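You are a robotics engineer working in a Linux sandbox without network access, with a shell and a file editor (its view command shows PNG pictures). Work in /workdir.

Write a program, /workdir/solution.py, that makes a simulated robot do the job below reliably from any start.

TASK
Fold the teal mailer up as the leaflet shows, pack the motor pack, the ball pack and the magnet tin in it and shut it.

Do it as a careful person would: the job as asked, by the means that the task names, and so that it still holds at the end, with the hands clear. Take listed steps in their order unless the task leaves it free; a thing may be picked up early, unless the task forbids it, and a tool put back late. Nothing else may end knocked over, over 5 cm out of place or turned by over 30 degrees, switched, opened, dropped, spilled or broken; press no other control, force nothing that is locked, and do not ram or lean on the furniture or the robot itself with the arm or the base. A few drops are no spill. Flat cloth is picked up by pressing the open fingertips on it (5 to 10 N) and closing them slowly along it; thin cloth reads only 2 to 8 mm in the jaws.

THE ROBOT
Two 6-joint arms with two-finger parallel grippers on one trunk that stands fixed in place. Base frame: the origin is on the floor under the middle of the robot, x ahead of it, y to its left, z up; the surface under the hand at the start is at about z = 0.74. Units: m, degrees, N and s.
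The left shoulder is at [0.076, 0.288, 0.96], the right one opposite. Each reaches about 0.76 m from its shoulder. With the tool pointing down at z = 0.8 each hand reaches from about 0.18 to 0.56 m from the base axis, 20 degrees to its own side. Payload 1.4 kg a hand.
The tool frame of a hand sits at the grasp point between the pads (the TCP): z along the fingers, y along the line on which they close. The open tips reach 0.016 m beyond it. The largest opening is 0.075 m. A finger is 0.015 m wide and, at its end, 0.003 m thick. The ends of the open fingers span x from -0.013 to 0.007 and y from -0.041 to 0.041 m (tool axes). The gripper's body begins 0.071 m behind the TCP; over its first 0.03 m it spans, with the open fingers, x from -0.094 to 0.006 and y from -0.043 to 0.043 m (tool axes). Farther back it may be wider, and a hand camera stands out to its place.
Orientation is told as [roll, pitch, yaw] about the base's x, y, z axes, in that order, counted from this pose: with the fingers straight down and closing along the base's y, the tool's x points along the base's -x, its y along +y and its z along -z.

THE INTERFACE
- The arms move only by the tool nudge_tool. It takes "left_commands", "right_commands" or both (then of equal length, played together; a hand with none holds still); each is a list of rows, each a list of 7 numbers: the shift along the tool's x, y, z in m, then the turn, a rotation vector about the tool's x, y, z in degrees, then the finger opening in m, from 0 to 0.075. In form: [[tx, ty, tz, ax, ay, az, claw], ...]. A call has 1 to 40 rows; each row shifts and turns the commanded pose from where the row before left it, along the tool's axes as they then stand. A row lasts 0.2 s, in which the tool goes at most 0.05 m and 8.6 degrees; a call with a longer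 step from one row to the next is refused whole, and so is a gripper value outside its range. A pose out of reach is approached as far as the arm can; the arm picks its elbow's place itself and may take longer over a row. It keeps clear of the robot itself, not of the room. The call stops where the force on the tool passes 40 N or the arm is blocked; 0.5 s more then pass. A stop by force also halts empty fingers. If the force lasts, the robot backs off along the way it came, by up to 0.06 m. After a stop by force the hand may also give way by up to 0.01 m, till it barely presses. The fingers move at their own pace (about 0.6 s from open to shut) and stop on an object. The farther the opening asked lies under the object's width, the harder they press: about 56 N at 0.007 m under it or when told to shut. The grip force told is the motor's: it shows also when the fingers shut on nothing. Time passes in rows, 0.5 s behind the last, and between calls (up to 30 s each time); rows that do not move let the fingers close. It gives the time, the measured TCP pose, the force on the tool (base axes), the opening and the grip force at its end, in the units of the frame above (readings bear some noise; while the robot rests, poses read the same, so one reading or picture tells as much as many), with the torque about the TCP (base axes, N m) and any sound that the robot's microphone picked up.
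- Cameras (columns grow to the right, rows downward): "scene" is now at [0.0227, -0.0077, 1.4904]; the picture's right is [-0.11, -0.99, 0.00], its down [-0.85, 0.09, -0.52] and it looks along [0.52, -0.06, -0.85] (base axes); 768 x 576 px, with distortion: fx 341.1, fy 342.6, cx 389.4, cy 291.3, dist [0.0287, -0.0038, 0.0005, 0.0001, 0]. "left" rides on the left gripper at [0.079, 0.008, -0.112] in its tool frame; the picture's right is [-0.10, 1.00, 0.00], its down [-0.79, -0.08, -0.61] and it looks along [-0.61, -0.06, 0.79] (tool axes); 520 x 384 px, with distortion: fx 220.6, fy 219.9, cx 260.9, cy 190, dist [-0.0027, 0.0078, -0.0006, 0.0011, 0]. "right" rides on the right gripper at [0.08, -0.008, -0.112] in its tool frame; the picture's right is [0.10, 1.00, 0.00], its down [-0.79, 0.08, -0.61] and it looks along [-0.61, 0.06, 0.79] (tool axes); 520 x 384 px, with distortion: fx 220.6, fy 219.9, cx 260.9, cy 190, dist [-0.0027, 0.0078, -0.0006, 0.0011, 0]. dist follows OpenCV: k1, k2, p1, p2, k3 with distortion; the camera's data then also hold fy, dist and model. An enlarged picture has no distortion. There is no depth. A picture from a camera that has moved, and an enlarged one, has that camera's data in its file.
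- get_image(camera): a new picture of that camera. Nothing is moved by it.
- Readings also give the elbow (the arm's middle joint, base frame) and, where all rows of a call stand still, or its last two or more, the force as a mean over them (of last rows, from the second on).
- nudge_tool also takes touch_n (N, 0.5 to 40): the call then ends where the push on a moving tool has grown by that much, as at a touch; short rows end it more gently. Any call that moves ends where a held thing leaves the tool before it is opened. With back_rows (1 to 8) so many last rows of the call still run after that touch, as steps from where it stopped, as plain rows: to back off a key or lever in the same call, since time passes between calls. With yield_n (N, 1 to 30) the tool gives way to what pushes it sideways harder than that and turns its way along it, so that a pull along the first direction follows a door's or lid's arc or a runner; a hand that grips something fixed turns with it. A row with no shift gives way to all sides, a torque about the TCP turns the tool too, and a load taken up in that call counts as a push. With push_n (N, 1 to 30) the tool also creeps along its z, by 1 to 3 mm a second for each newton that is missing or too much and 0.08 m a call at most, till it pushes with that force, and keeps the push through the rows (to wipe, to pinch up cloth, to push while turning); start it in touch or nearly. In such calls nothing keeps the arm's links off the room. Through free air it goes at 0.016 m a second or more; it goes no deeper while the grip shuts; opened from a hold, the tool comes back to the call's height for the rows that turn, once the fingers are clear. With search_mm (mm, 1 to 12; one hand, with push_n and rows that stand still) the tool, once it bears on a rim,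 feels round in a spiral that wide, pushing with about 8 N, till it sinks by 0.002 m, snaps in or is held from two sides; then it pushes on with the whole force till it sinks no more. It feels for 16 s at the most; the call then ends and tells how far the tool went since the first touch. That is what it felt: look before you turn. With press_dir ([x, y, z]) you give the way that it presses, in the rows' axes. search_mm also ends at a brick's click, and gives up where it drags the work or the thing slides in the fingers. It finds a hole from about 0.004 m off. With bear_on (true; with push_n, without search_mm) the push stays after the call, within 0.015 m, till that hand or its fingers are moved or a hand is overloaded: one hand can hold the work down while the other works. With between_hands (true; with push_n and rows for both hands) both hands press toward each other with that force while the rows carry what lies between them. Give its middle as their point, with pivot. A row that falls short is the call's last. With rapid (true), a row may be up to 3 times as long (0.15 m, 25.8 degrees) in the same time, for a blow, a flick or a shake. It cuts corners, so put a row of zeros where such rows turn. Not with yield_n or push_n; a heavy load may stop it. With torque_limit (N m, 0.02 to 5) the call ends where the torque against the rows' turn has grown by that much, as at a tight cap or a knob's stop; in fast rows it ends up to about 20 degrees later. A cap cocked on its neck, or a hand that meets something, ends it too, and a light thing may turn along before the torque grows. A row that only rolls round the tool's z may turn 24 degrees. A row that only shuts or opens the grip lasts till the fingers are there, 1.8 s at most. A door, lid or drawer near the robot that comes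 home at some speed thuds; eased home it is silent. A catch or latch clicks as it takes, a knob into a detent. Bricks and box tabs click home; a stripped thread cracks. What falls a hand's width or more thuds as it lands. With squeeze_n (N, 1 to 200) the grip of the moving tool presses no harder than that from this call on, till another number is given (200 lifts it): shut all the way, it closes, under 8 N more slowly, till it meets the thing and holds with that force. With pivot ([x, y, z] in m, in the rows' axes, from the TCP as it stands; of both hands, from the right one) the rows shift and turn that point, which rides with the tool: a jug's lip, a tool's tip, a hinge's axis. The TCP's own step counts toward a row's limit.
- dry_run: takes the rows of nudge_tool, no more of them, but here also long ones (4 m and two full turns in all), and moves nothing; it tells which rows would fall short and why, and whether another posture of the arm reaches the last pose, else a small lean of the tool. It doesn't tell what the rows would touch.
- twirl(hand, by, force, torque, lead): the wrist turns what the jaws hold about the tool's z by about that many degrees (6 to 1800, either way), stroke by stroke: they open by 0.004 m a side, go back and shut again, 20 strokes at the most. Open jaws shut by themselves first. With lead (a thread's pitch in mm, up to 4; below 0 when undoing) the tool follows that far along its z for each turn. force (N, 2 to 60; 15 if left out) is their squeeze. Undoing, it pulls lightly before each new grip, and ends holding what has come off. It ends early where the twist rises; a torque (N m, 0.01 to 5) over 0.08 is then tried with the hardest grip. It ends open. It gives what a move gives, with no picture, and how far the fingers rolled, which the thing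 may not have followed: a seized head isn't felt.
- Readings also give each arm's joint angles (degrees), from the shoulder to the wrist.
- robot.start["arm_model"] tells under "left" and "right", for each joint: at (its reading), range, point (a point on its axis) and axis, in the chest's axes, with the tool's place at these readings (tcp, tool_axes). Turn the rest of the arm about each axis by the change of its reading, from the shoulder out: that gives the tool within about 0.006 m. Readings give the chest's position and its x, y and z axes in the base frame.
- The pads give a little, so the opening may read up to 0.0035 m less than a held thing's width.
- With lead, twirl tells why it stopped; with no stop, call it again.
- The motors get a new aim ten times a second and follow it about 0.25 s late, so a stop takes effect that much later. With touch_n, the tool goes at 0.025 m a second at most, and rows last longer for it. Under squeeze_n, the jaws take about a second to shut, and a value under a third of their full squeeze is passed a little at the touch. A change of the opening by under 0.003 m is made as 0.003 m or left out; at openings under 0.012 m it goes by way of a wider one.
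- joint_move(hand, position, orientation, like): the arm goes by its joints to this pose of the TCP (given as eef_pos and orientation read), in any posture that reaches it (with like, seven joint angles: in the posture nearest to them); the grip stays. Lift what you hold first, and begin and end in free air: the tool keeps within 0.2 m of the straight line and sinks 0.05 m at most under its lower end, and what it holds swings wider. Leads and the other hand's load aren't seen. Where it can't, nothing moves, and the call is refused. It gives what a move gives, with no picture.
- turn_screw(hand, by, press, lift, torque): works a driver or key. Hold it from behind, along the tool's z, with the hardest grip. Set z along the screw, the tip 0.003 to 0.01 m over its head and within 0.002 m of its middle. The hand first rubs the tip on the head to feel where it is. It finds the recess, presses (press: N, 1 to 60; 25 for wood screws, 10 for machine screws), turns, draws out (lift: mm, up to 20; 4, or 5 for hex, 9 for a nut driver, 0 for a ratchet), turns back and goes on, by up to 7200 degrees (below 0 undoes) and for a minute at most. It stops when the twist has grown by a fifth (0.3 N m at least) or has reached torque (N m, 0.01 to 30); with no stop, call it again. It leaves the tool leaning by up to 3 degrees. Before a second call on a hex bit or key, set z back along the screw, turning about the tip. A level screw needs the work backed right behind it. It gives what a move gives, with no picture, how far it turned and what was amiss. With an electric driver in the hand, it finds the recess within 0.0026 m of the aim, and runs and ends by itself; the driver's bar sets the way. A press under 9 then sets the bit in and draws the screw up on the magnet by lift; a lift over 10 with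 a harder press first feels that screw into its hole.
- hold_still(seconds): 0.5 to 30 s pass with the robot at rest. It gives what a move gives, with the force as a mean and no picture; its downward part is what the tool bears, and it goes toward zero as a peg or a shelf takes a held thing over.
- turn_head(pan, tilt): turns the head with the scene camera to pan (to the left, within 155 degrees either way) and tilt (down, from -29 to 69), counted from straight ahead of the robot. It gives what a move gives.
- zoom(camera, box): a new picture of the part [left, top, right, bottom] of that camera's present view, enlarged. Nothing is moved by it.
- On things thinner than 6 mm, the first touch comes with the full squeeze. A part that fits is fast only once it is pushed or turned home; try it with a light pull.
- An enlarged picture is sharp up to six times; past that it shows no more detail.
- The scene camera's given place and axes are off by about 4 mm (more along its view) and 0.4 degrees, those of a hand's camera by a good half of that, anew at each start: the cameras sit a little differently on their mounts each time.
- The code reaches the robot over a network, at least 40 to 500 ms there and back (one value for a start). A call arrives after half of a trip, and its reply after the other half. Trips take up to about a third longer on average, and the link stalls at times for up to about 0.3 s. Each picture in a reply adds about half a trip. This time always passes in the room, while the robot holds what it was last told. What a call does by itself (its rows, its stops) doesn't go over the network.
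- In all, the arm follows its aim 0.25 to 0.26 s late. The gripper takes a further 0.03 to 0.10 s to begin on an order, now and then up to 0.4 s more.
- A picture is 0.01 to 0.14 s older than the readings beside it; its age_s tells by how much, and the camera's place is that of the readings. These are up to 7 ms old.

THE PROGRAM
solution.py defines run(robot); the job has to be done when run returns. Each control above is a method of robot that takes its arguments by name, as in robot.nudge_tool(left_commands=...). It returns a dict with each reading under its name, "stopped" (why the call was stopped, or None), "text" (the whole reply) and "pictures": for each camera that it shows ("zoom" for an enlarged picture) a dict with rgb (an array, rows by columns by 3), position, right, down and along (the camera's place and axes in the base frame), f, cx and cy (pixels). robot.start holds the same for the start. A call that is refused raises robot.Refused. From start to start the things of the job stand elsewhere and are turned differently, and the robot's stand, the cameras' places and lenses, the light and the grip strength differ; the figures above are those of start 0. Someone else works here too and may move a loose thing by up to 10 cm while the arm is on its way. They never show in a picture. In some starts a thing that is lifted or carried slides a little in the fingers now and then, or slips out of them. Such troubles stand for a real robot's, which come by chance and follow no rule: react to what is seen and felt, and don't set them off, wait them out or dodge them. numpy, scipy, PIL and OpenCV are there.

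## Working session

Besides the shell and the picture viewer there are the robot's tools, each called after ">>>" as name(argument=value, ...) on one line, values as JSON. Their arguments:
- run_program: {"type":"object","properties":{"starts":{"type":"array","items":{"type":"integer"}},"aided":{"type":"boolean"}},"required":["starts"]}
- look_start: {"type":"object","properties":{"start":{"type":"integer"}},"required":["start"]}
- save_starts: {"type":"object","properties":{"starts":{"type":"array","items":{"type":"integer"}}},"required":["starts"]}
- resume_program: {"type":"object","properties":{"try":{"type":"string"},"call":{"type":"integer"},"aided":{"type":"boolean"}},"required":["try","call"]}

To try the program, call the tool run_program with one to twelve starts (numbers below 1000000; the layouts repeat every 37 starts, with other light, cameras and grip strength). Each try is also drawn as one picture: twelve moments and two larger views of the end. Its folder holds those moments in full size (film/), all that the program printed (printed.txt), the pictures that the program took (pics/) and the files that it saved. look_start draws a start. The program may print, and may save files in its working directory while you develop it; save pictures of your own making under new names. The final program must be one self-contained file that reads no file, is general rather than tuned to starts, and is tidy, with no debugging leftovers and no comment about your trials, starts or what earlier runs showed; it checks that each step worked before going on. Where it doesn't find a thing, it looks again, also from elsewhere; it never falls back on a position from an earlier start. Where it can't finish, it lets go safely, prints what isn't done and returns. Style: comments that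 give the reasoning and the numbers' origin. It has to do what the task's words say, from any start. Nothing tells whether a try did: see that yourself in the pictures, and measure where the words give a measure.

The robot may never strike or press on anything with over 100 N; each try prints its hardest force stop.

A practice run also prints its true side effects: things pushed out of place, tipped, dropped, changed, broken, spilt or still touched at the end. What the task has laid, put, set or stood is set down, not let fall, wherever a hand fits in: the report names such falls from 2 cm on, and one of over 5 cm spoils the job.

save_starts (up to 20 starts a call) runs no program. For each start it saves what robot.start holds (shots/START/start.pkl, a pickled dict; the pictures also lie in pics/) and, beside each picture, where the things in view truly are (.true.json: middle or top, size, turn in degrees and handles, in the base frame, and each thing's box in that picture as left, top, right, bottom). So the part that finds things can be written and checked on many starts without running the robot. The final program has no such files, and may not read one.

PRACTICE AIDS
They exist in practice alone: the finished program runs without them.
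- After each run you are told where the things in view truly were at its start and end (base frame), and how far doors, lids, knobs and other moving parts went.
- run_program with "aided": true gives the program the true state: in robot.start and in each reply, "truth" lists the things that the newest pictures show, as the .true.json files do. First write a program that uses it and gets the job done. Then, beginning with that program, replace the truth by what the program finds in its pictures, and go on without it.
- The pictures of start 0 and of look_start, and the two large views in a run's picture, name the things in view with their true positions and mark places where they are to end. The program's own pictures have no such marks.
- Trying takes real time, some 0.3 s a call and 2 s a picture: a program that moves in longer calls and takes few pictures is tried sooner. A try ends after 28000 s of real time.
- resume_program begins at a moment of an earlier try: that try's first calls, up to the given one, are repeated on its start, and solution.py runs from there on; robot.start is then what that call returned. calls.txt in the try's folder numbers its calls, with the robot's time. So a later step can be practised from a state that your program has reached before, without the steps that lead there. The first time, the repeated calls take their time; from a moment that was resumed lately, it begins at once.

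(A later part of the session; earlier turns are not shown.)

>>> run_program(starts=[6,9,10,7,11,12,14,17], aided=true)

```text
start 6: the program ran to its end; ended at 918 s after 336 calls; force stops 0; side effects: none; picture: runs/073_start6/film.png
truly, at the start (base frame, m): teal mailer middle [0.361, -0.106, 0.741], turned -83.0 degrees; motor pack middle [0.34, 0.275, 0.749], turned 1.0 degrees; teal mailer inside top [0.365, -0.105, 0.743], turned -83.0 degrees; ball pack middle [0.473, 0.265, 0.748], turned 164.0 degrees; magnet tin middle [0.396, -0.403, 0.748], turned 25.0 degrees; teal mailer left inner wall middle [0.338, 0.092, 0.741], turned to 0.0 degrees (shut 90.0, open 0.0); teal mailer front wall middle [0.276, -0.116, 0.741], turned to 0.0 degrees (shut 90.0, open 0.0); teal mailer left wall top middle [0.342, 0.058, 0.741], turned to 0.0 degrees (shut 90.0, open 0.0); teal mailer left outer wall middle [0.346, 0.023, 0.741], turned to -0.0 degrees (shut 90.0, open 0.0); teal mailer right front ear middle [0.291, -0.233, 0.741], turned to -0.0 degrees (shut 90.0, open 0.0); teal mailer left front ear middle [0.264, 0.003, 0.741], turned to -0.0 degrees (shut 90.0, open 0.0); teal mailer right outer wall middle [0.376, -0.235, 0.741], turned to -0.0 degrees (shut 90.0, open 0.0); teal mailer left back ear middle [0.431, 0.022, 0.741], turned to 0.0 degrees (shut 90.0, open 0.0); teal mailer back wall middle [0.446, -0.096, 0.741], turned to -0.0 degrees (shut 90.0, open 0.0); teal mailer right wall top middle [0.38, -0.269, 0.741], turned to 0.0 degrees (shut 90.0, open 0.0); teal mailer right back ear middle [0.458, -0.214, 0.741], turned to 0.0 degrees (shut 90.0, open 0.0)
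truly, at the end (base frame, m): teal mailer middle [0.384, -0.003, 0.741], turned -90.0 degrees; ball pack middle [0.384, -0.052, 0.751], turned -179.0 degrees; teal mailer right wall top middle [0.383, -0.098, 0.805], turned to 81.2 degrees (shut 90.0, open 0.0); teal mailer left wall top middle [0.384, 0.092, 0.805], turned to 81.9 degrees (shut 90.0, open 0.0); teal mailer right outer wall middle [0.383, -0.101, 0.773], turned to 89.6 degrees (shut 90.0, open 0.0); teal mailer right lid wing middle [0.384, -0.09, 0.781], turned to 89.0 degrees (shut 90.0, open 0.0); teal mailer left outer wall middle [0.384, 0.096, 0.773], turned to 89.6 degrees (shut 90.0, open 0.0); teal mailer right front ear middle [0.353, -0.098, 0.772], turned to 89.5 degrees (shut 90.0, open 0.0); teal mailer right inner wall middle [0.383, -0.094, 0.775], turned to 98.1 degrees (shut 90.0, open 0.0); teal mailer left lid wing middle [0.384, 0.084, 0.781], turned to 89.7 degrees (shut 90.0, open 0.0); teal mailer left front ear middle [0.353, 0.092, 0.772], turned to 89.5 degrees (shut 90.0, open 0.0); teal mailer left inner wall middle [0.384, 0.089, 0.774], turned to 97.4 degrees (shut 90.0, open 0.0); teal mailer lid middle [0.384, -0.003, 0.804], turned to 89.6 degrees (shut 90.0, open 0.0); teal mailer tuck flap middle [0.332, -0.003, 0.775], turned to 90.0 degrees (shut 90.0, open 0.0); teal mailer front wall middle [0.329, -0.003, 0.773], turned to 89.1 degrees (shut 90.0, open 0.0); teal mailer back wall middle [0.437, -0.003, 0.773], turned to 91.2 degrees (shut 90.0, open 0.0)
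truly, parts that move: teal mailer left inner wall turns from 90 (shut) to 0 (open) degrees: 0 at the start, 0 to 103.1 on the way, 97.4 at the end; teal mailer front wall turns from 90 (shut) to 0 (open) degrees: 0 at the start, -0.1 to 147.7 on the way, 89.1 at the end; teal mailer left wall top turns from 90 (shut) to 0 (open) degrees: 0 at the start, -0.6 to 98.6 on the way, 81.9 at the end; teal mailer left outer wall turns from 90 (shut) to 0 (open) degrees: -0 at the start, -0.2 to 89.8 on the way, 89.6 at the end; teal mailer right front ear turns from 90 (shut) to 0 (open) degrees: -0 at the start, -27 to 154.7 on the way, 89.5 at the end; teal mailer left front ear turns from 90 (shut) to 0 (open) degrees: -0 at the start, -27 to 152.7 on the way, 89.5 at the end; teal mailer right outer wall turns from 90 (shut) to 0 (open) degrees: -0 at the start, -0 to 90.3 on the way, 89.6 at the end; teal mailer left back ear turns from 90 (shut) to 0 (open) degrees: 0 at the start, -53.2 to 145.8 on the way, 89.5 at the end
DONE

start 9: the program ran to its end; ended at 821 s after 313 calls; force stops 0; side effects: none; picture: runs/073_start9/film.png
truly, at the start (base frame, m): teal mailer middle [0.421, -0.079, 0.741], turned -132.0 degrees; motor pack middle [0.365, 0.208, 0.749], turned 6.0 degrees; teal mailer inside top [0.424, -0.082, 0.743], turned -132.0 degrees; ball pack middle [0.513, 0.239, 0.748], turned -109.0 degrees; magnet tin middle [0.422, -0.421, 0.748], turned -165.0 degrees; teal mailer right outer wall middle [0.334, -0.176, 0.741], turned to 0.0 degrees (shut 90.0, open 0.0); teal mailer right wall top middle [0.311, -0.202, 0.741], turned to -0.0 degrees (shut 90.0, open 0.0); teal mailer right inner wall middle [0.288, -0.228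, 0.741], turned to -0.0 degrees (shut 90.0, open 0.0); teal mailer right back ear middle [0.405, -0.224, 0.741], turned to -0.0 degrees (shut 90.0, open 0.0); teal mailer right front ear middle [0.279, -0.112, 0.741], turned to 0.0 degrees (shut 90.0, open 0.0); teal mailer left front ear middle [0.437, 0.066, 0.741], turned to -0.0 degrees (shut 90.0, open 0.0); teal mailer front wall middle [0.357, -0.022, 0.741], turned to 0.0 degrees (shut 90.0, open 0.0); teal mailer right lid wing middle [0.474, -0.274, 0.741], turned to 0.0 degrees (shut 90.0, open 0.0); teal mailer back wall middle [0.485, -0.136, 0.741], turned to -0.0 degrees (shut 90.0, open 0.0); teal mailer lid middle [0.547, -0.192, 0.741], turned to 0.0 degrees (shut 90.0, open 0.0); teal mailer left outer wall middle [0.507, 0.018, 0.741], turned to 0.0 degrees (shut 90.0, open 0.0)
truly, at the end (base frame, m): teal mailer middle [0.384, 0.005, 0.741], turned -90.0 degrees; ball pack middle [0.382, -0.048, 0.751], turned 0.0 degrees; teal mailer right wall top middle [0.384, -0.09, 0.805], turned to 83.0 degrees (shut 90.0, open 0.0); teal mailer left wall top middle [0.384, 0.1, 0.805], turned to 81.7 degrees (shut 90.0, open 0.0); teal mailer right outer wall middle [0.384, -0.093, 0.773], turned to 89.6 degrees (shut 90.0, open 0.0); teal mailer left outer wall middle [0.384, 0.104, 0.773], turned to 89.6 degrees (shut 90.0, open 0.0); teal mailer right front ear middle [0.353, -0.09, 0.772], turned to 89.5 degrees (shut 90.0, open 0.0); teal mailer right inner wall middle [0.384, -0.086, 0.774], turned to 96.3 degrees (shut 90.0, open 0.0); teal mailer right lid wing middle [0.385, -0.082, 0.779], turned to 89.1 degrees (shut 90.0, open 0.0); teal mailer left front ear middle [0.353, 0.1, 0.772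], turned to 89.5 degrees (shut 90.0, open 0.0); teal mailer left inner wall middle [0.384, 0.096, 0.775], turned to 97.5 degrees (shut 90.0, open 0.0); teal mailer left lid wing middle [0.385, 0.092, 0.779], turned to 90.6 degrees (shut 90.0, open 0.0); teal mailer lid middle [0.384, 0.005, 0.802], turned to 91.3 degrees (shut 90.0, open 0.0); teal mailer front wall middle [0.33, 0.005, 0.773], turned to 89.2 degrees (shut 90.0, open 0.0); teal mailer tuck flap middle [0.333, 0.005, 0.772], turned to 88.3 degrees (shut 90.0, open 0.0); teal mailer back wall middle [0.437, 0.005, 0.773], turned to 91.2 degrees (shut 90.0, open 0.0)
truly, parts that move: teal mailer right outer wall turns from 90 (shut) to 0 (open) degrees: 0 at the start, -0.1 to 89.9 on the way, 89.6 at the end; teal mailer right wall top turns from 90 (shut) to 0 (open) degrees: -0 at the start, -0.5 to 98.9 on the way, 83 at the end; teal mailer right inner wall turns from 90 (shut) to 0 (open) degrees: -0 at the start, -0 to 104.1 on the way, 96.3 at the end; teal mailer right back ear turns from 90 (shut) to 0 (open) degrees: -0 at the start, -41.1 to 145.6 on the way, 89.5 at the end; teal mailer right front ear turns from 90 (shut) to 0 (open) degrees: 0 at the start, -45 to 148.5 on the way, 89.5 at the end; teal mailer left front ear turns from 90 (shut) to 0 (open) degrees: -0 at the start, -45 to 150.1 on the way, 89.5 at the end; teal mailer front wall turns from 90 (shut) to 0 (open) degrees: 0 at the start, -0.3 to 152.6 on the way, 89.2 at the end; teal mailer right lid wing turns from 90 (shut) to 0 (open) degrees: 0 at the start, 0 to 150.1 on the way, 89.1 at the end
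DONE

start 10: the program ran to its end; ended at 732 s after 303 calls; force stops 0; side effects: mailer front is still touched; picture: runs/073_start10/film.png
truly, at the start (base frame, m): teal mailer middle [0.465, -0.09, 0.741], turned -69.0 degrees; motor pack middle [0.436, 0.247, 0.749], turned 51.0 degrees; teal mailer inside top [0.468, -0.088, 0.743], turned -69.0 degrees; ball pack middle [0.539, 0.246, 0.748], turned -30.0 degrees; magnet tin middle [0.491, -0.409, 0.748], turned -66.0 degrees; teal mailer front wall middle [0.385, -0.121, 0.741], turned to 0.0 degrees (shut 90.0, open 0.0); teal mailer left inner wall middle [0.392, 0.096, 0.741], turned to 0.0 degrees (shut 90.0, open 0.0); teal mailer left wall top middle [0.404, 0.064, 0.741], turned to 0.0 degrees (shut 90.0, open 0.0); teal mailer left front ear middle [0.343, -0.01, 0.741], turned to -0.0 degrees (shut 90.0, open 0.0); teal mailer right front ear middle [0.43, -0.231, 0.741], turned to -0.0 degrees (shut 90.0, open 0.0); teal mailer left outer wall middle [0.417, 0.031, 0.741], turned to -0.0 degrees (shut 90.0, open 0.0); teal mailer right outer wall middle [0.512, -0.211, 0.741], turned to -0.0 degrees (shut 90.0, open 0.0); teal mailer left back ear middle [0.5, 0.052, 0.741], turned to 0.0 degrees (shut 90.0, open 0.0); teal mailer right wall top middle [0.525, -0.243, 0.741], turned to 0.0 degrees (shut 90.0, open 0.0); teal mailer back wall middle [0.544, -0.058, 0.741], turned to -0.0 degrees (shut 90.0, open 0.0); teal mailer right inner wall middle [0.538, -0.275, 0.741], turned to 0.0 degrees (shut 90.0, open 0.0)
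truly, at the end (base frame, m): teal mailer middle [0.383, 0.004, 0.742], turned -91.0 degrees; motor pack middle [0.385, 0.053, 0.752], turned -1.0 degrees; teal mailer inside top [0.387, 0.004, 0.743], turned -91.0 degrees; ball pack middle [0.381, -0.045, 0.751], turned -2.0 degrees; magnet tin middle [0.383, 0.003, 0.751], turned -125.0 degrees; teal mailer front wall middle [0.329, 0.005, 0.773], turned to 89.6 degrees (shut 90.0, open 0.0); teal mailer right inner wall middle [0.381, -0.088, 0.775], turned to 97.7 degrees (shut 90.0, open 0.0); teal mailer right outer wall middle [0.381, -0.095, 0.773], turned to 89.6 degrees (shut 90.0, open 0.0); teal mailer right wall top middle [0.381, -0.091, 0.805], turned to 81.6 degrees (shut 90.0, open 0.0); teal mailer back wall middle [0.438, 0.003, 0.773], turned to 89.2 degrees (shut 90.0, open 0.0); teal mailer right lid wing middle [0.415, -0.084, 0.858], turned to 90.7 degrees (shut 90.0, open 0.0); teal mailer lid middle [0.44, 0.003, 0.857], turned to -1.2 degrees (shut 90.0, open 0.0); teal mailer left front ear middle [0.355, 0.1, 0.772], turned to 89.5 degrees (shut 90.0, open 0.0); teal mailer left inner wall middle [0.386, 0.095, 0.774], turned to 96.7 degrees (shut 90.0, open 0.0); teal mailer left wall top middle [0.386, 0.099, 0.805], turned to 82.6 degrees (shut 90.0, open 0.0); teal mailer left outer wall middle [0.386, 0.102, 0.773], turned to 89.6 degrees (shut 90.0, open 0.0)
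truly, parts that move: teal mailer front wall turns from 90 (shut) to 0 (open) degrees: 0 at the start, -0.6 to 151 on the way, 89.6 at the end; teal mailer left inner wall turns from 90 (shut) to 0 (open) degrees: 0 at the start, 0 to 107.4 on the way, 96.7 at the end; teal mailer left wall top turns from 90 (shut) to 0 (open) degrees: 0 at the start, -0.8 to 99 on the way, 82.6 at the end; teal mailer left front ear turns from 90 (shut) to 0 (open) degrees: -0 at the start, -38.7 to 148.2 on the way, 89.5 at the end; teal mailer right front ear turns from 90 (shut) to 0 (open) degrees: -0 at the start, -38.7 to 148.6 on the way, 89.5 at the end; teal mailer left outer wall turns from 90 (shut) to 0 (open) degrees: -0 at the start, -0.3 to 90.3 on the way, 89.6 at the end; teal mailer right outer wall turns from 90 (shut) to 0 (open) degrees: -0 at the start, -0.1 to 90.3 on the way, 89.6 at the end; teal mailer left back ear turns from 90 (shut) to 0 (open) degrees: 0 at the start, -26.1 to 148.9 on the way, 89.5 at the end
t recent call last):
  File "solution.py", line 1821, in run
    (exp if 'exp' in globals() else Job.work)(s); print('DONE')
    ~~~~~~~~~~~~~~~~~~~~~~~~~~~~~~~~~~~~~~~~~^^^
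  File "solution.py", line 1723, in work
    raise Trouble(f'could not {name}')
<run_path>.Trouble: could not crease the tuck

start 7: the program ran to its end; ended at 833 s after 333 calls; force stops 0; side effects: none; picture: runs/073_start7/film.png
truly, at the start (base frame, m): teal mailer middle [0.319, -0.038, 0.741], turned -65.0 degrees; motor pack middle [0.288, 0.257, 0.749], turned -108.0 degrees; teal mailer inside top [0.322, -0.037, 0.743], turned -65.0 degrees; ball pack middle [0.378, 0.264, 0.748], turned 63.0 degrees; magnet tin middle [0.336, -0.356, 0.748], turned 111.0 degrees; teal mailer left back ear middle [0.345, 0.105, 0.741], turned to 0.0 degrees (shut 90.0, open 0.0); teal mailer left lid wing middle [0.426, 0.133, 0.741], turned to 0.0 degrees (shut 90.0, open 0.0); teal mailer right outer wall middle [0.373, -0.156, 0.741], turned to -0.0 degrees (shut 90.0, open 0.0); teal mailer front wall middle [0.241, -0.074, 0.741], turned to 0.0 degrees (shut 90.0, open 0.0); teal mailer right front ear middle [0.292, -0.181, 0.741], turned to -0.0 degrees (shut 90.0, open 0.0); teal mailer right wall top middle [0.388, -0.188, 0.741], turned to 0.0 degrees (shut 90.0, open 0.0); teal mailer left wall top middle [0.249, 0.111, 0.741], turned to 0.0 degrees (shut 90.0, open 0.0); teal mailer right back ear middle [0.445, -0.111, 0.741], turned to 0.0 degrees (shut 90.0, open 0.0); teal mailer back wall middle [0.396, -0.002, 0.741], turned to -0.0 degrees (shut 90.0, open 0.0); teal mailer left inner wall middle [0.235, 0.142, 0.741], turned to 0.0 degrees (shut 90.0, open 0.0); teal mailer left outer wall middle [0.264, 0.08, 0.741], turned to -0.0 degrees (shut 90.0, open 0.0)
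truly, at the end (base frame, m): teal mailer middle [0.385, -0.002, 0.741], turned -91.0 degrees; ball pack middle [0.383, -0.051, 0.751], turned -1.0 degrees; teal mailer left wall top middle [0.386, 0.093, 0.805], turned to 81.4 degrees (shut 90.0, open 0.0); teal mailer right wall top middle [0.384, -0.097, 0.805], turned to 81.5 degrees (shut 90.0, open 0.0); teal mailer left outer wall middle [0.386, 0.097, 0.773], turned to 89.6 degrees (shut 90.0, open 0.0); teal mailer right outer wall middle [0.384, -0.1, 0.773], turned to 89.6 degrees (shut 90.0, open 0.0); teal mailer left front ear middle [0.355, 0.094, 0.772], turned to 89.5 degrees (shut 90.0, open 0.0); teal mailer left inner wall middle [0.386, 0.09, 0.775], turned to 97.9 degrees (shut 90.0, open 0.0); teal mailer left lid wing middle [0.386, 0.085, 0.78], turned to 90.2 degrees (shut 90.0, open 0.0); teal mailer right lid wing middle [0.385, -0.089, 0.78], turned to 89.0 degrees (shut 90.0, open 0.0); teal mailer right front ear middle [0.353, -0.097, 0.772], turned to 89.5 degrees (shut 90.0, open 0.0); teal mailer right inner wall middle [0.384, -0.093, 0.775], turned to 97.8 degrees (shut 90.0, open 0.0); teal mailer lid middle [0.385, -0.002, 0.803], turned to 90.6 degrees (shut 90.0, open 0.0); teal mailer tuck flap middle [0.333, -0.001, 0.773], turned to 89.0 degrees (shut 90.0, open 0.0); teal mailer front wall middle [0.33, -0.001, 0.773], turned to 89.2 degrees (shut 90.0, open 0.0); teal mailer back wall middle [0.438, -0.002, 0.773], turned to 91.2 degrees (shut 90.0, open 0.0)
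truly, parts that move: teal mailer left back ear turns from 90 (shut) to 0 (open) degrees: 0 at the start, -53.7 to 147.2 on the way, 89.5 at the end; teal mailer left lid wing turns from 90 (shut) to 0 (open) degrees: 0 at the start, -0.3 to 151.7 on the way, 90.2 at the end; teal mailer right outer wall turns from 90 (shut) to 0 (open) degrees: -0 at the start, -0.1 to 89.8 on the way, 89.6 at the end; teal mailer front wall turns from 90 (shut) to 0 (open) degrees: 0 at the start, -0.3 to 149.1 on the way, 89.2 at the end; teal mailer right front ear turns from 90 (shut) to 0 (open) degrees: -0 at the start, -30.6 to 149 on the way, 89.5 at the end; teal mailer right wall top turns from 90 (shut) to 0 (open) degrees: 0 at the start, -0.4 to 98.7 on the way, 81.5 at the end; teal mailer left wall top turns from 90 (shut) to 0 (open) degrees: 0 at the start, -0.8 to 98.1 on the way, 81.4 at the end; teal mailer right back ear turns from 90 (shut) to 0 (open) degrees: 0 at the start, -53.7 to 146.5 on the way, 89.5 at the end
DONE

start 11: the program ran to its end; ended at 787 s after 328 calls; force stops 0; side effects: none; picture: runs/073_start11/film.png
truly, at the start (base frame, m): teal mailer middle [0.454, -0.161, 0.741], turned -97.0 degrees; motor pack middle [0.444, 0.244, 0.749], turned -64.0 degrees; teal mailer inside top [0.458, -0.162, 0.743], turned -97.0 degrees; ball pack middle [0.583, 0.295, 0.748], turned 151.0 degrees; magnet tin middle [0.511, -0.415, 0.748], turned -178.0 degrees; teal mailer front wall middle [0.369, -0.151, 0.741], turned to 0.0 degrees (shut 90.0, open 0.0); teal mailer right front ear middle [0.357, -0.269, 0.741], turned to -0.0 degrees (shut 90.0, open 0.0); teal mailer left front ear middle [0.384, -0.033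, 0.741], turned to -0.0 degrees (shut 90.0, open 0.0); teal mailer right outer wall middle [0.439, -0.29, 0.741], turned to -0.0 degrees (shut 90.0, open 0.0); teal mailer right wall top middle [0.435, -0.325, 0.741], turned to 0.0 degrees (shut 90.0, open 0.0); teal mailer left outer wall middle [0.469, -0.032, 0.741], turned to -0.0 degrees (shut 90.0, open 0.0); teal mailer right inner wall middle [0.431, -0.359, 0.741], turned to 0.0 degrees (shut 90.0, open 0.0); teal mailer back wall middle [0.539, -0.171, 0.741], turned to -0.0 degrees (shut 90.0, open 0.0); teal mailer left wall top middle [0.473, 0.003, 0.741], turned to 0.0 degrees (shut 90.0, open 0.0); teal mailer right back ear middle [0.524, -0.289, 0.741], turned to 0.0 degrees (shut 90.0, open 0.0); teal mailer left inner wall middle [0.477, 0.037, 0.741], turned to 0.0 degrees (shut 90.0, open 0.0)
truly, at the end (base frame, m): teal mailer middle [0.392, 0.002, 0.741], turned -89.0 degrees; ball pack middle [0.392, -0.049, 0.751], turned -179.0 degrees; teal mailer left wall top middle [0.392, 0.097, 0.805], turned to 81.4 degrees (shut 90.0, open 0.0); teal mailer right wall top middle [0.393, -0.093, 0.805], turned to 80.7 degrees (shut 90.0, open 0.0); teal mailer left outer wall middle [0.392, 0.1, 0.773], turned to 89.6 degrees (shut 90.0, open 0.0); teal mailer right outer wall middle [0.393, -0.097, 0.773], turned to 89.6 degrees (shut 90.0, open 0.0); teal mailer left front ear middle [0.361, 0.097, 0.772], turned to 89.5 degrees (shut 90.0, open 0.0); teal mailer left inner wall middle [0.392, 0.093, 0.775], turned to 97.8 degrees (shut 90.0, open 0.0); teal mailer left lid wing middle [0.393, 0.088, 0.779], turned to 91.4 degrees (shut 90.0, open 0.0); teal mailer right inner wall middle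 [0.393, -0.089, 0.775], turned to 98.5 degrees (shut 90.0, open 0.0); teal mailer right front ear middle [0.363, -0.093, 0.772], turned to 89.5 degrees (shut 90.0, open 0.0); teal mailer right lid wing middle [0.394, -0.085, 0.779], turned to 90.7 degrees (shut 90.0, open 0.0); teal mailer lid middle [0.393, 0.002, 0.802], turned to 91.3 degrees (shut 90.0, open 0.0); teal mailer front wall middle [0.338, 0.002, 0.773], turned to 89.2 degrees (shut 90.0, open 0.0); teal mailer tuck flap middle [0.341, 0.002, 0.772], turned to 88.3 degrees (shut 90.0, open 0.0); teal mailer back wall middle [0.446, 0.002, 0.773], turned to 91.2 degrees (shut 90.0, open 0.0)
truly, parts that move: teal mailer front wall turns from 90 (shut) to 0 (open) degrees: 0 at the start, -1.6 to 151.4 on the way, 89.2 at the end; teal mailer right front ear turns from 90 (shut) to 0 (open) degrees: -0 at the start, -40.5 to 148.1 on the way, 89.5 at the end; teal mailer left front ear turns from 90 (shut) to 0 (open) degrees: -0 at the start, -40.5 to 151 on the way, 89.5 at the end; teal mailer right outer wall turns from 90 (shut) to 0 (open) degrees: -0 at the start, -0 to 90 on the way, 89.6 at the end; teal mailer right wall top turns from 90 (shut) to 0 (open) degrees: 0 at the start, -0.3 to 98.1 on the way, 80.7 at the end; teal mailer left outer wall turns from 90 (shut) to 0 (open) degrees: -0 at the start, -0.1 to 89.8 on the way, 89.6 at the end; teal mailer right inner wall turns from 90 (shut) to 0 (open) degrees: 0 at the start, 0 to 110.8 on the way, 98.5 at the end; teal mailer back wall turns from 90 (shut) to 0 (open) degrees: -0 at the start, -0 to 155.8 on the way, 91.2 at the end
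Trying to clear the table: the motor pack is not between the fingers
DONE

start 12: the program ran to its end; ended at 809 s after 320 calls; force stops 0; side effects: none; picture: runs/073_start12/film.png
truly, at the start (base frame, m): teal mailer middle [0.35, -0.079, 0.741], turned -60.0 degrees; motor pack middle [0.35, 0.332, 0.749], turned 130.0 degrees; teal mailer inside top [0.354, -0.077, 0.743], turned -60.0 degrees; ball pack middle [0.485, 0.259, 0.748], turned -81.0 degrees; magnet tin middle [0.427, -0.404, 0.748], turned -65.0 degrees; teal mailer left inner wall middle [0.252, 0.095, 0.741], turned to 0.0 degrees (shut 90.0, open 0.0); teal mailer left wall top middle [0.269, 0.065, 0.741], turned to 0.0 degrees (shut 90.0, open 0.0); teal mailer left back ear middle [0.365, 0.066, 0.741], turned to 0.0 degrees (shut 90.0, open 0.0); teal mailer left outer wall middle [0.286, 0.035, 0.741], turned to -0.0 degrees (shut 90.0, open 0.0); teal mailer left lid wing middle [0.444, 0.101, 0.741], turned to 0.0 degrees (shut 90.0, open 0.0); teal mailer left front ear middle [0.219, -0.017, 0.741], turned to -0.0 degrees (shut 90.0, open 0.0); teal mailer front wall middle [0.276, -0.121, 0.741], turned to 0.0 degrees (shut 90.0, open 0.0); teal mailer right front ear middle [0.336, -0.223, 0.741], turned to -0.0 degrees (shut 90.0, open 0.0); teal mailer back wall middle [0.425, -0.036, 0.741], turned to -0.0 degrees (shut 90.0, open 0.0); teal mailer right outer wall middle [0.414, -0.192, 0.741], turned to -0.0 degrees (shut 90.0, open 0.0); teal mailer lid middle [0.498, 0.005, 0.741], turned to -0.0 degrees (shut 90.0, open 0.0)
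truly, at the end (base frame, m): teal mailer middle [0.387, 0.001, 0.741], turned -91.0 degrees; ball pack middle [0.384, -0.05, 0.751], turned -2.0 degrees; teal mailer right wall top middle [0.385, -0.095, 0.805], turned to 82.9 degrees (shut 90.0, open 0.0); teal mailer left wall top middle [0.388, 0.096, 0.805], turned to 81.1 degrees (shut 90.0, open 0.0); teal mailer right outer wall middle [0.385, -0.098, 0.773], turned to 89.6 degrees (shut 90.0, open 0.0); teal mailer left outer wall middle [0.388, 0.099, 0.773], turned to 89.6 degrees (shut 90.0, open 0.0); teal mailer right lid wing middle [0.387, -0.087, 0.779], turned to 89.1 degrees (shut 90.0, open 0.0); teal mailer right inner wall middle [0.385, -0.091, 0.774], turned to 96.4 degrees (shut 90.0, open 0.0); teal mailer right front ear middle [0.355, -0.094, 0.772], turned to 89.5 degrees (shut 90.0, open 0.0); teal mailer left front ear middle [0.357, 0.096, 0.772], turned to 89.5 degrees (shut 90.0, open 0.0); teal mailer left inner wall middle [0.388, 0.092, 0.775], turned to 98.1 degrees (shut 90.0, open 0.0); teal mailer left lid wing middle [0.389, 0.087, 0.779], turned to 91.3 degrees (shut 90.0, open 0.0); teal mailer lid middle [0.387, 0.001, 0.802], turned to 91.3 degrees (shut 90.0, open 0.0); teal mailer front wall middle [0.332, 0.001, 0.773], turned to 89.2 degrees (shut 90.0, open 0.0); teal mailer tuck flap middle [0.335, 0.001, 0.772], turned to 88.3 degrees (shut 90.0, open 0.0); teal mailer back wall middle [0.44, 0.0, 0.773], turned to 91.2 degrees (shut 90.0, open 0.0)
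truly, parts that move: teal mailer left inner wall turns from 90 (shut) to 0 (open) degrees: 0 at the start, 0 to 110 on the way, 98.1 at the end; teal mailer left wall top turns from 90 (shut) to 0 (open) degrees: 0 at the start, -0.7 to 98.2 on the way, 81.1 at the end; teal mailer left back ear turns from 90 (shut) to 0 (open) degrees: 0 at the start, -43.5 to 146 on the way, 89.5 at the end; teal mailer left outer wall turns from 90 (shut) to 0 (open) degrees: -0 at the start, -0.1 to 90 on the way, 89.6 at the end; teal mailer left lid wing turns from 90 (shut) to 0 (open) degrees: 0 at the start, 0 to 153.5 on the way, 91.3 at the end; teal mailer left front ear turns from 90 (shut) to 0 (open) degrees: -0 at the start, -32.2 to 147.3 on the way, 89.5 at the end; teal mailer front wall turns from 90 (shut) to 0 (open) degrees: 0 at the start, 0 to 149.5 on the way, 89.2 at the end; teal mailer right front ear turns from 90 (shut) to 0 (open) degrees: -0 at the start, -32.2 to 148.2 on the way, 89.5 at the end
DONE

start 14: the program ran to its end; ended at 810 s after 299 calls; force stops 0; side effects: mailer front is still touched; picture: runs/073_start14/film.png
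truly, at the start (base frame, m): teal mailer middle [0.439, -0.084, 0.741], turned -82.0 degrees; motor pack middle [0.442, 0.228, 0.749], turned 168.0 degrees; teal mailer inside top [0.443, -0.083, 0.743], turned -82.0 degrees; ball pack middle [0.576, 0.269, 0.748], turned -80.0 degrees; magnet tin middle [0.48, -0.382, 0.748], turned -168.0 degrees; teal mailer right front ear middle [0.372, -0.213, 0.741], turned to -0.0 degrees (shut 90.0, open 0.0); teal mailer front wall middle [0.355, -0.096, 0.741], turned to 0.0 degrees (shut 90.0, open 0.0); teal mailer right outer wall middle [0.457, -0.213, 0.741], turned to -0.0 degrees (shut 90.0, open 0.0); teal mailer right wall top middle [0.462, -0.247, 0.741], turned to 0.0 degrees (shut 90.0, open 0.0); teal mailer right inner wall middle [0.467, -0.281, 0.741], turned to 0.0 degrees (shut 90.0, open 0.0); teal mailer right back ear middle [0.539, -0.19, 0.741], turned to 0.0 degrees (shut 90.0, open 0.0); teal mailer back wall middle [0.524, -0.072, 0.741], turned to -0.0 degrees (shut 90.0, open 0.0); teal mailer left front ear middle [0.34, 0.022, 0.741], turned to -0.0 degrees (shut 90.0, open 0.0); teal mailer left outer wall middle [0.421, 0.045, 0.741], turned to -0.0 degrees (shut 90.0, open 0.0); teal mailer left wall top middle [0.417, 0.079, 0.741], turned to 0.0 degrees (shut 90.0, open 0.0); teal mailer left back ear middle [0.506, 0.045, 0.741], turned to 0.0 degrees (shut 90.0, open 0.0)
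truly, at the end (base frame, m): teal mailer middle [0.392, 0.002, 0.741], turned -90.0 degrees; motor pack middle [0.393, 0.052, 0.752], turned -180.0 degrees; teal mailer inside top [0.396, 0.002, 0.743], turned -90.0 degrees; ball pack middle [0.396, -0.046, 0.751], turned 1.0 degrees; magnet tin middle [0.391, 0.0, 0.751], turned 133.0 degrees; teal mailer front wall middle [0.338, 0.001, 0.773], turned to 89.7 degrees (shut 90.0, open 0.0); teal mailer right inner wall middle [0.393, -0.09, 0.774], turned to 97.1 degrees (shut 90.0, open 0.0); teal mailer right outer wall middle [0.393, -0.097, 0.773], turned to 89.6 degrees (shut 90.0, open 0.0); teal mailer right wall top middle [0.393, -0.093, 0.805], turned to 82.2 degrees (shut 90.0, open 0.0); teal mailer back wall middle [0.447, 0.002, 0.773], turned to 89.2 degrees (shut 90.0, open 0.0); teal mailer right lid wing middle [0.427, -0.085, 0.858], turned to 89.4 degrees (shut 90.0, open 0.0); teal mailer lid middle [0.449, 0.002, 0.857], turned to -1.3 degrees (shut 90.0, open 0.0); teal mailer left front ear middle [0.361, 0.097, 0.772], turned to 89.5 degrees (shut 90.0, open 0.0); teal mailer left inner wall middle [0.392, 0.093, 0.775], turned to 98.5 degrees (shut 90.0, open 0.0); teal mailer left wall top middle [0.392, 0.097, 0.805], turned to 80.8 degrees (shut 90.0, open 0.0); teal mailer left outer wall middle [0.392, 0.1, 0.773], turned to 89.6 degrees (shut 90.0, open 0.0)
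truly, parts that move: teal mailer right front ear turns from 90 (shut) to 0 (open) degrees: -0 at the start, -40.3 to 146.4 on the way, 89.5 at the end; teal mailer front wall turns from 90 (shut) to 0 (open) degrees: 0 at the start, -1.3 to 151.4 on the way, 89.7 at the end; teal mailer right outer wall turns from 90 (shut) to 0 (open) degrees: -0 at the start, -0.1 to 89.9 on the way, 89.6 at the end; teal mailer right wall top turns from 90 (shut) to 0 (open) degrees: 0 at the start, -0.6 to 98.2 on the way, 82.2 at the end; teal mailer right inner wall turns from 90 (shut) to 0 (open) degrees: 0 at the start, -0.1 to 108.1 on the way, 97.1 at the end; teal mailer right back ear turns from 90 (shut) to 0 (open) degrees: 0 at the start, -33.9 to 145.5 on the way, 89.5 at the end; teal mailer back wall turns from 90 (shut) to 0 (open) degrees: -0 at the start, -0 to 149.7 on the way, 89.2 at the end; teal mailer left front ear turns from 90 (shut) to 0 (open) degrees: -0 at the start, -40.3 to 147.7 on the way, 89.5 at the end
t recent call last):
  File "solution.py", line 1821, in run
    (exp if 'exp' in globals() else Job.work)(s); print('DONE')
    ~~~~~~~~~~~~~~~~~~~~~~~~~~~~~~~~~~~~~~~~~^^^
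  File "solution.py", line 1723, in work
    raise Trouble(f'could not {name}')
<run_path>.Trouble: could not crease the tuck

start 17: the program ran to its end; ended at 839 s after 287 calls; force stops 0; side effects: none; picture: runs/073_start17/film.png
truly, at the start (base frame, m): teal mailer middle [0.436, 0.021, 0.741], turned -101.0 degrees; motor pack middle [0.37, 0.365, 0.749], turned -125.0 degrees; teal mailer inside top [0.44, 0.021, 0.743], turned -101.0 degrees; ball pack middle [0.525, 0.331, 0.748], turned 49.0 degrees; magnet tin middle [0.502, -0.205, 0.748], turned 65.0 degrees; teal mailer left front ear middle [0.376, 0.154, 0.741], turned to -0.0 degrees (shut 90.0, open 0.0); teal mailer left wall top middle [0.467, 0.183, 0.741], turned to 0.0 degrees (shut 90.0, open 0.0); teal mailer left outer wall middle [0.46, 0.149, 0.741], turned to -0.0 degrees (shut 90.0, open 0.0); teal mailer left inner wall middle [0.474, 0.217, 0.741], turned to 0.0 degrees (shut 90.0, open 0.0); teal mailer front wall middle [0.352, 0.038, 0.741], turned to 0.0 degrees (shut 90.0, open 0.0); teal mailer right front ear middle [0.331, -0.079, 0.741], turned to -0.0 degrees (shut 90.0, open 0.0); teal mailer left back ear middle [0.541, 0.122, 0.741], turned to 0.0 degrees (shut 90.0, open 0.0); teal mailer right outer wall middle [0.411, -0.106, 0.741], turned to -0.0 degrees (shut 90.0, open 0.0); teal mailer right wall top middle [0.405, -0.14, 0.741], turned to 0.0 degrees (shut 90.0, open 0.0); teal mailer right inner wall middle [0.398, -0.174, 0.741], turned to 0.0 degrees (shut 90.0, open 0.0); teal mailer back wall middle [0.52, 0.005, 0.741], turned to -0.0 degrees (shut 90.0, open 0.0)
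truly, at the end (base frame, m): teal mailer middle [0.39, 0.0, 0.741], turned -91.0 degrees; ball pack middle [0.386, -0.048, 0.751], turned -1.0 degrees; teal mailer right wall top middle [0.388, -0.095, 0.805], turned to 81.6 degrees (shut 90.0, open 0.0); teal mailer left wall top middle [0.391, 0.095, 0.805], turned to 80.8 degrees (shut 90.0, open 0.0); teal mailer right outer wall middle [0.388, -0.098, 0.773], turned to 89.6 degrees (shut 90.0, open 0.0); teal mailer left outer wall middle [0.391, 0.099, 0.773], turned to 89.6 degrees (shut 90.0, open 0.0); teal mailer right lid wing middle [0.388, -0.087, 0.78], turned to 90.4 degrees (shut 90.0, open 0.0); teal mailer right inner wall middle [0.388, -0.091, 0.775], turned to 97.7 degrees (shut 90.0, open 0.0); teal mailer right front ear middle [0.357, -0.094, 0.772], turned to 89.5 degrees (shut 90.0, open 0.0); teal mailer left lid wing middle [0.392, 0.087, 0.78], turned to 89.4 degrees (shut 90.0, open 0.0); teal mailer left front ear middle [0.361, 0.096, 0.772], turned to 89.5 degrees (shut 90.0, open 0.0); teal mailer left inner wall middle [0.391, 0.092, 0.775], turned to 98.4 degrees (shut 90.0, open 0.0); teal mailer lid middle [0.39, 0.0, 0.803], turned to 90.0 degrees (shut 90.0, open 0.0); teal mailer tuck flap middle [0.338, 0.001, 0.774], turned to 89.7 degrees (shut 90.0, open 0.0); teal mailer front wall middle [0.335, 0.001, 0.773], turned to 89.1 degrees (shut 90.0, open 0.0); teal mailer back wall middle [0.443, -0.001, 0.773], turned to 91.2 degrees (shut 90.0, open 0.0)
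truly, parts that move: teal mailer left front ear turns from 90 (shut) to 0 (open) degrees: -0 at the start, -42 to 148 on the way, 89.5 at the end; teal mailer left wall top turns from 90 (shut) to 0 (open) degrees: 0 at the start, -0.7 to 98.5 on the way, 80.8 at the end; teal mailer left outer wall turns from 90 (shut) to 0 (open) degrees: -0 at the start, -0.2 to 89.9 on the way, 89.6 at the end; teal mailer left inner wall turns from 90 (shut) to 0 (open) degrees: 0 at the start, 0 to 108.8 on the way, 98.4 at the end; teal mailer front wall turns from 90 (shut) to 0 (open) degrees: 0 at the start, 0 to 151.8 on the way, 89.1 at the end; teal mailer right front ear turns from 90 (shut) to 0 (open) degrees: -0 at the start, -42 to 148.6 on the way, 89.5 at the end; teal mailer left back ear turns from 90 (shut) to 0 (open) degrees: 0 at the start, -40.9 to 145.5 on the way, 89.5 at the end; teal mailer right outer wall turns from 90 (shut) to 0 (open) degrees: -0 at the start, -0 to 89.9 on the way, 89.6 at the end
DONE
```

```bash
cd /workdir; dev/sm 073
```

```text
== 073_start10
Cal0 CleTab40 LayMaiStr52 LayMaiStr60 LayMaiStr68 RaiBot76 Fro85 StaBac96 StaFro107 RigBacEar113 RigBacEar124 RigFroEar128 LefBacEar132 LefBacEar145 LefFroEar149 StrBac153 LefSid166 cc RigSid185 cc FinThi206 Mot216 Bal229 MagTin242 {moto [-50.   3.] -0 m2.2 ball [49.  5.] 1 m3.4 magn [ 1. -1.] 2 m0.4} RigWin255 LefWin265 CreTuc279 CreTuc287 CreTuc295 CreTuc303 
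   PRINT t recent call last):
   END #303 real 674 s
== 073_start11
Cal0 CleTab40 
   PRINT Trying to clear the table: the motor pack is not between the fingers
 TakSto44 CleTab61 LayMaiStr73 LayMaiStr80 LayMaiStr87 RaiBot93 Fro102 StaBac113 [F 75/68] StaFro124 RigBacEar130 RigBacEar141 RigFroEar145 LefBacEar149 LefBacEar162 LefFroEar166 StrBac170 LefSid183 cc RigSid202 cc FinThi223 Mot233 Bal246 MagTin259 {moto [-49.   4.] 1 m2.2 ball [50.  6.] 3 m3.5 magn [ 0. -2.] -1 m0.4} RigWin272 LefWin282 CreTuc296 CreTuc304 ShuLid312 Non328 
   END #328 real 694 s
== 073_start12
Cal0 CleTab40 LayMaiStr52 LayMaiStr60 LayMaiStr68 RaiBot74 RaiBot84 RaiBot91 Fro98 StaBac109 StaFro120 RigBacEar126 RigBacEar137 RigFroEar141 LefBacEar145 LefBacEar158 LefFroEar162 StrBac166 LefSid179 cc RigSid202 cc FinThi223 Mot233 Bal246 MagTin259 {moto [-51.   4.] 0 m1.9 ball [49.  5.] 1 m4.2 magn [ 2. -1.] -5 m0.3} RigWin272 LefWin282 CreTuc296 ShuLid304 [TK 38/49] Non320 
   END #320 real 701 s
== 073_start14
Cal0 CleTab40 LayMaiStr52 LayMaiStr60 RaiBot68 Fro77 StaBac88 StaFro99 RigBacEar105 RigBacEar116 RigFroEar120 LefBacEar124 LefBacEar137 LefFroEar141 StrBac145 LefSid158 cc RigSid181 cc FinThi202 Mot212 Bal225 MagTin238 {moto [-51.   4.] -0 m2.1 ball [48.  7.] 2 m3.2 magn [ 2. -1.] 2 m0.7} RigWin251 LefWin261 CreTuc275 CreTuc283 CreTuc291 CreTuc299 
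   PRINT t recent call last):
   END #299 real 735 s
== 073_start17
Cal0 LayMaiStr40 LayMaiStr47 RaiBot53 RaiBot62 Fro69 StaBac80 StaFro91 RigBacEar97 RigBacEar108 RigFroEar112 LefBacEar116 LefBacEar129 LefFroEar133 StrBac137 LefSid150 cc RigSid169 cc FinThi190 Mot200 Bal213 MagTin226 {moto [-50.   3.] -0 m2.4 ball [47.  5.] 1 m3.3 magn [1. 0.] 2 m0.3} RigWin239 LefWin249 CreTuc263 ShuLid271 Non287 
   END #287 real 713 s
== 073_start6
Cal0 CleTab40 CleTab52 LayMaiStr64 LayMaiStr72 RaiBot78 RaiBot90 RaiBot101 RaiBot111 Fro118 StaBac129 StaFro140 RigBacEar146 RigBacEar157 RigFroEar161 LefBacEar165 LefBacEar178 LefFroEar182 StrBac186 LefSid199 cc RigSid218 cc FinThi239 Mot249 Bal262 MagTin275 {moto [-49.   3.] -2 m2.5 ball [49.  6.] 1 m3.4 magn [-1.  3.] -3 m0.3} RigWin288 LefWin298 CreTuc312 ShuLid320 Non336 
   END #336 real 747 s
== 073_start7
Cal0 CleTab40 CleTab52 LayMaiStr64 LayMaiStr72 RaiBot80 RaiBot91 RaiBot100 RaiBot108 Fro115 StaBac126 StaFro137 RigBacEar143 RigBacEar154 RigFroEar158 LefBacEar162 LefBacEar175 LefFroEar179 StrBac183 LefSid196 cc RigSid215 cc FinThi236 Mot246 Bal259 MagTin272 {moto [-50.   1.] -3 m3.1 ball [50.  5.] 0 m3.9 magn [2. 1.] 4 m0.1} RigWin285 LefWin295 CreTuc309 ShuLid317 [TK 38/49] Non333 
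   END #333 real 721 s
== 073_start9
Cal0 CleTab40 LayMaiStr52 LayMaiStr60 LayMaiStr68 RaiBot74 Fro83 StaBac94 StaFro105 RigBacEar111 RigBacEar122 RigFroEar126 LefBacEar130 LefBacEar143 LefFroEar147 StrBac151 LefSid164 cc RigSid183 cc FinThi204 Mot214 Bal227 Bal239 MagTin252 {moto [-48.   1.] -1 m2.5 ball [51.  4.] 1 m3.3 magn [1. 2.] 1 m0.4} RigWin265 LefWin275 CreTuc289 ShuLid297 Non313 
   END #313 real 711 s
```

```bash
cd /workdir; for s in 10 14; do W=170 dev/lg 073_start$s | grep -A22 -m1 "STEP crease"; done
```

```text
STEP crease the tuck #279 t=654
crease_tuck:1439 #280 | l [40 61 196] e[-0.1 1.2 2.7] f[-1 1 -1] g2.1
crease_tuck:1442 #281 | l [42 56 176] e[1.8 2.8 1.7] f[1 1 2] g2.1
crease_tuck:1444 #283 | l [39 42 188] e[-0.6 0.9 2.7] f[-2 3 -2] g2.1
crease_tuck:1445 #284 | l [40 43 188] e[-0.4 1.4 2.8] f[-2 3 -2] g30.0
crease_tuck:1446 #285 | l [85 2 224] e[-0.3 0.8 2.5] f[-2 4 -2] g30.0
crease_tuck:1447 #286 | l [271 -9 192] e[1. 1.5 2.2] f[-1 0 -4]
  ~232/259 #287 box [389.1 3.5 -0.3] true-est [-7.1 0.5 -0.7] tilt 0 F 89 B 89 TK 38 LW 91 RW 89
STEP crease the tuck #287 t=681
crease_tuck:1439 #288 | l [41 46 191] e[1.5 0.1 2.2] f[-4 5 -5] g2.1
crease_tuck:1442 #289 | l [43 56 176] e[2.7 2.2 1.6] f[-2 7 1] g2.1
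crease_tuck:1444 #291 | l [41 43 188] e[0.5 1.5 2. ] f[-2 2 -1] g2.1
crease_tuck:1445 #292 | l [41 43 187] e[0.5 1. 1.9] f[-2 3 -3] g30.0
crease_tuck:1446 #293 | l [85 3 223] e[0.2 1.4 1.8] f[0 0 0] g30.0
crease_tuck:1447 #294 | l [270 -8 193] e[-0.2 2. 2.8] f[-1 0 -4]
  ~232/258 #295 box [389.6 3.6 -0.4] true-est [-6.6 0.4 -0.6] tilt 0 F 89 B 89 TK 38 LW 91 RW 89
STEP crease the tuck #295 t=706
crease_tuck:1439 #296 | l [41 47 190] e[1.4 1.5 0.7] f[-1 0 0] g2.1
crease_tuck:1442 #297 | l [45 57 176] e[4.7 3.7 0.9] f[0 3 2] g2.1
crease_tuck:1444 #299 | l [42 44 187] e[1.9 1.9 1. ] f[-1 0 0] g2.1
crease_tuck:1445 #300 | l [41 43 187] e[1.4 1.7 1. ] f[0 0 0] g30.0
crease_tuck:1446 #301 | l [85 3 224] e[0.2 0.7 2.3] f[-3 4 -3] g30.0
crease_tuck:1447 #302 | l [270 -10 192] e[0.5 0.1 2.2] f[-1 0 -4]
STEP crease the tuck #275 t=725
crease_tuck:1439 #276 | l [41 59 193] e[0.7 -0.8 0. ] f[0 0 0] g2.2
crease_tuck:1442 #277 | l [42 56 176] e[2.4 2.3 1. ] f[0 4 1] g2.2
crease_tuck:1444 #279 | l [40 42 186] e[0.4 0.8 0.6] f[0 0 0] g2.2
crease_tuck:1445 #280 | l [40 42 187] e[0.2 0.6 1.2] f[-1 2 -1] g30.0
crease_tuck:1446 #281 | l [85 2 221] e[0.5 0.2 -0.1] f[0 1 0] g30.0
crease_tuck:1447 #282 | l [270 -10 190] e[-0.2 -0.1 0.2] f[0 0 0]
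  ~228/256 #283 box [386.7 0.3 0.2] true-est [5.3 1.7 0.8] tilt 0 F 89 B 89 TK 37 LW 92 RW 88
STEP crease the tuck #283 t=754
crease_tuck:1439 #284 | l [40 46 188] e[0. 0.1 -1. ] f[1 -2 2] g2.2
crease_tuck:1442 #285 | l [42 56 175] e[2.4 2.6 0.7] f[1 2 1] g2.2
crease_tuck:1444 #287 | l [40 43 185] e[0.5 1.2 -0.2] f[3 -5 3] g2.2
crease_tuck:1445 #288 | l [41 42 185] e[0.6 0.1 -0.4] f[1 0 0] g30.0
crease_tuck:1446 #289 | l [85 5 219] e[-0.1 2.3 -3. ] f[12 -17 13] g30.0
crease_tuck:1447 #290 | l [271 -10 190] e[0.7 0.2 -0.3] f[0 0 0]
  ~228/258 #291 box [386.8 0.2 0.1] true-est [5.2 1.8 0.9] tilt 0 F 89 B 89 TK 37 LW 92 RW 88
STEP crease the tuck #291 t=782
crease_tuck:1439 #292 | l [41 47 188] e[1.2 0.7 -0.7] f[1 -1 1] g2.2
crease_tuck:1442 #293 | l [43 56 175] e[2.6 2.4 0.4] f[1 3 1] g2.2
crease_tuck:1444 #295 | l [41 41 186] e[1.1 -0.5 0.2] f[-2 5 -4] g2.2
crease_tuck:1445 #296 | l [40 42 186] e[-0.1 -0.3 0.9] f[-2 3 -2] g30.0
crease_tuck:1446 #297 | l [86 2 224] e[0.8 -0.6 2.7] f[-7 12 -9] g30.0
crease_tuck:1447 #298 | l [271 -11 189] e[0.9 -1.4 -0.8] f[0 0 1]
```

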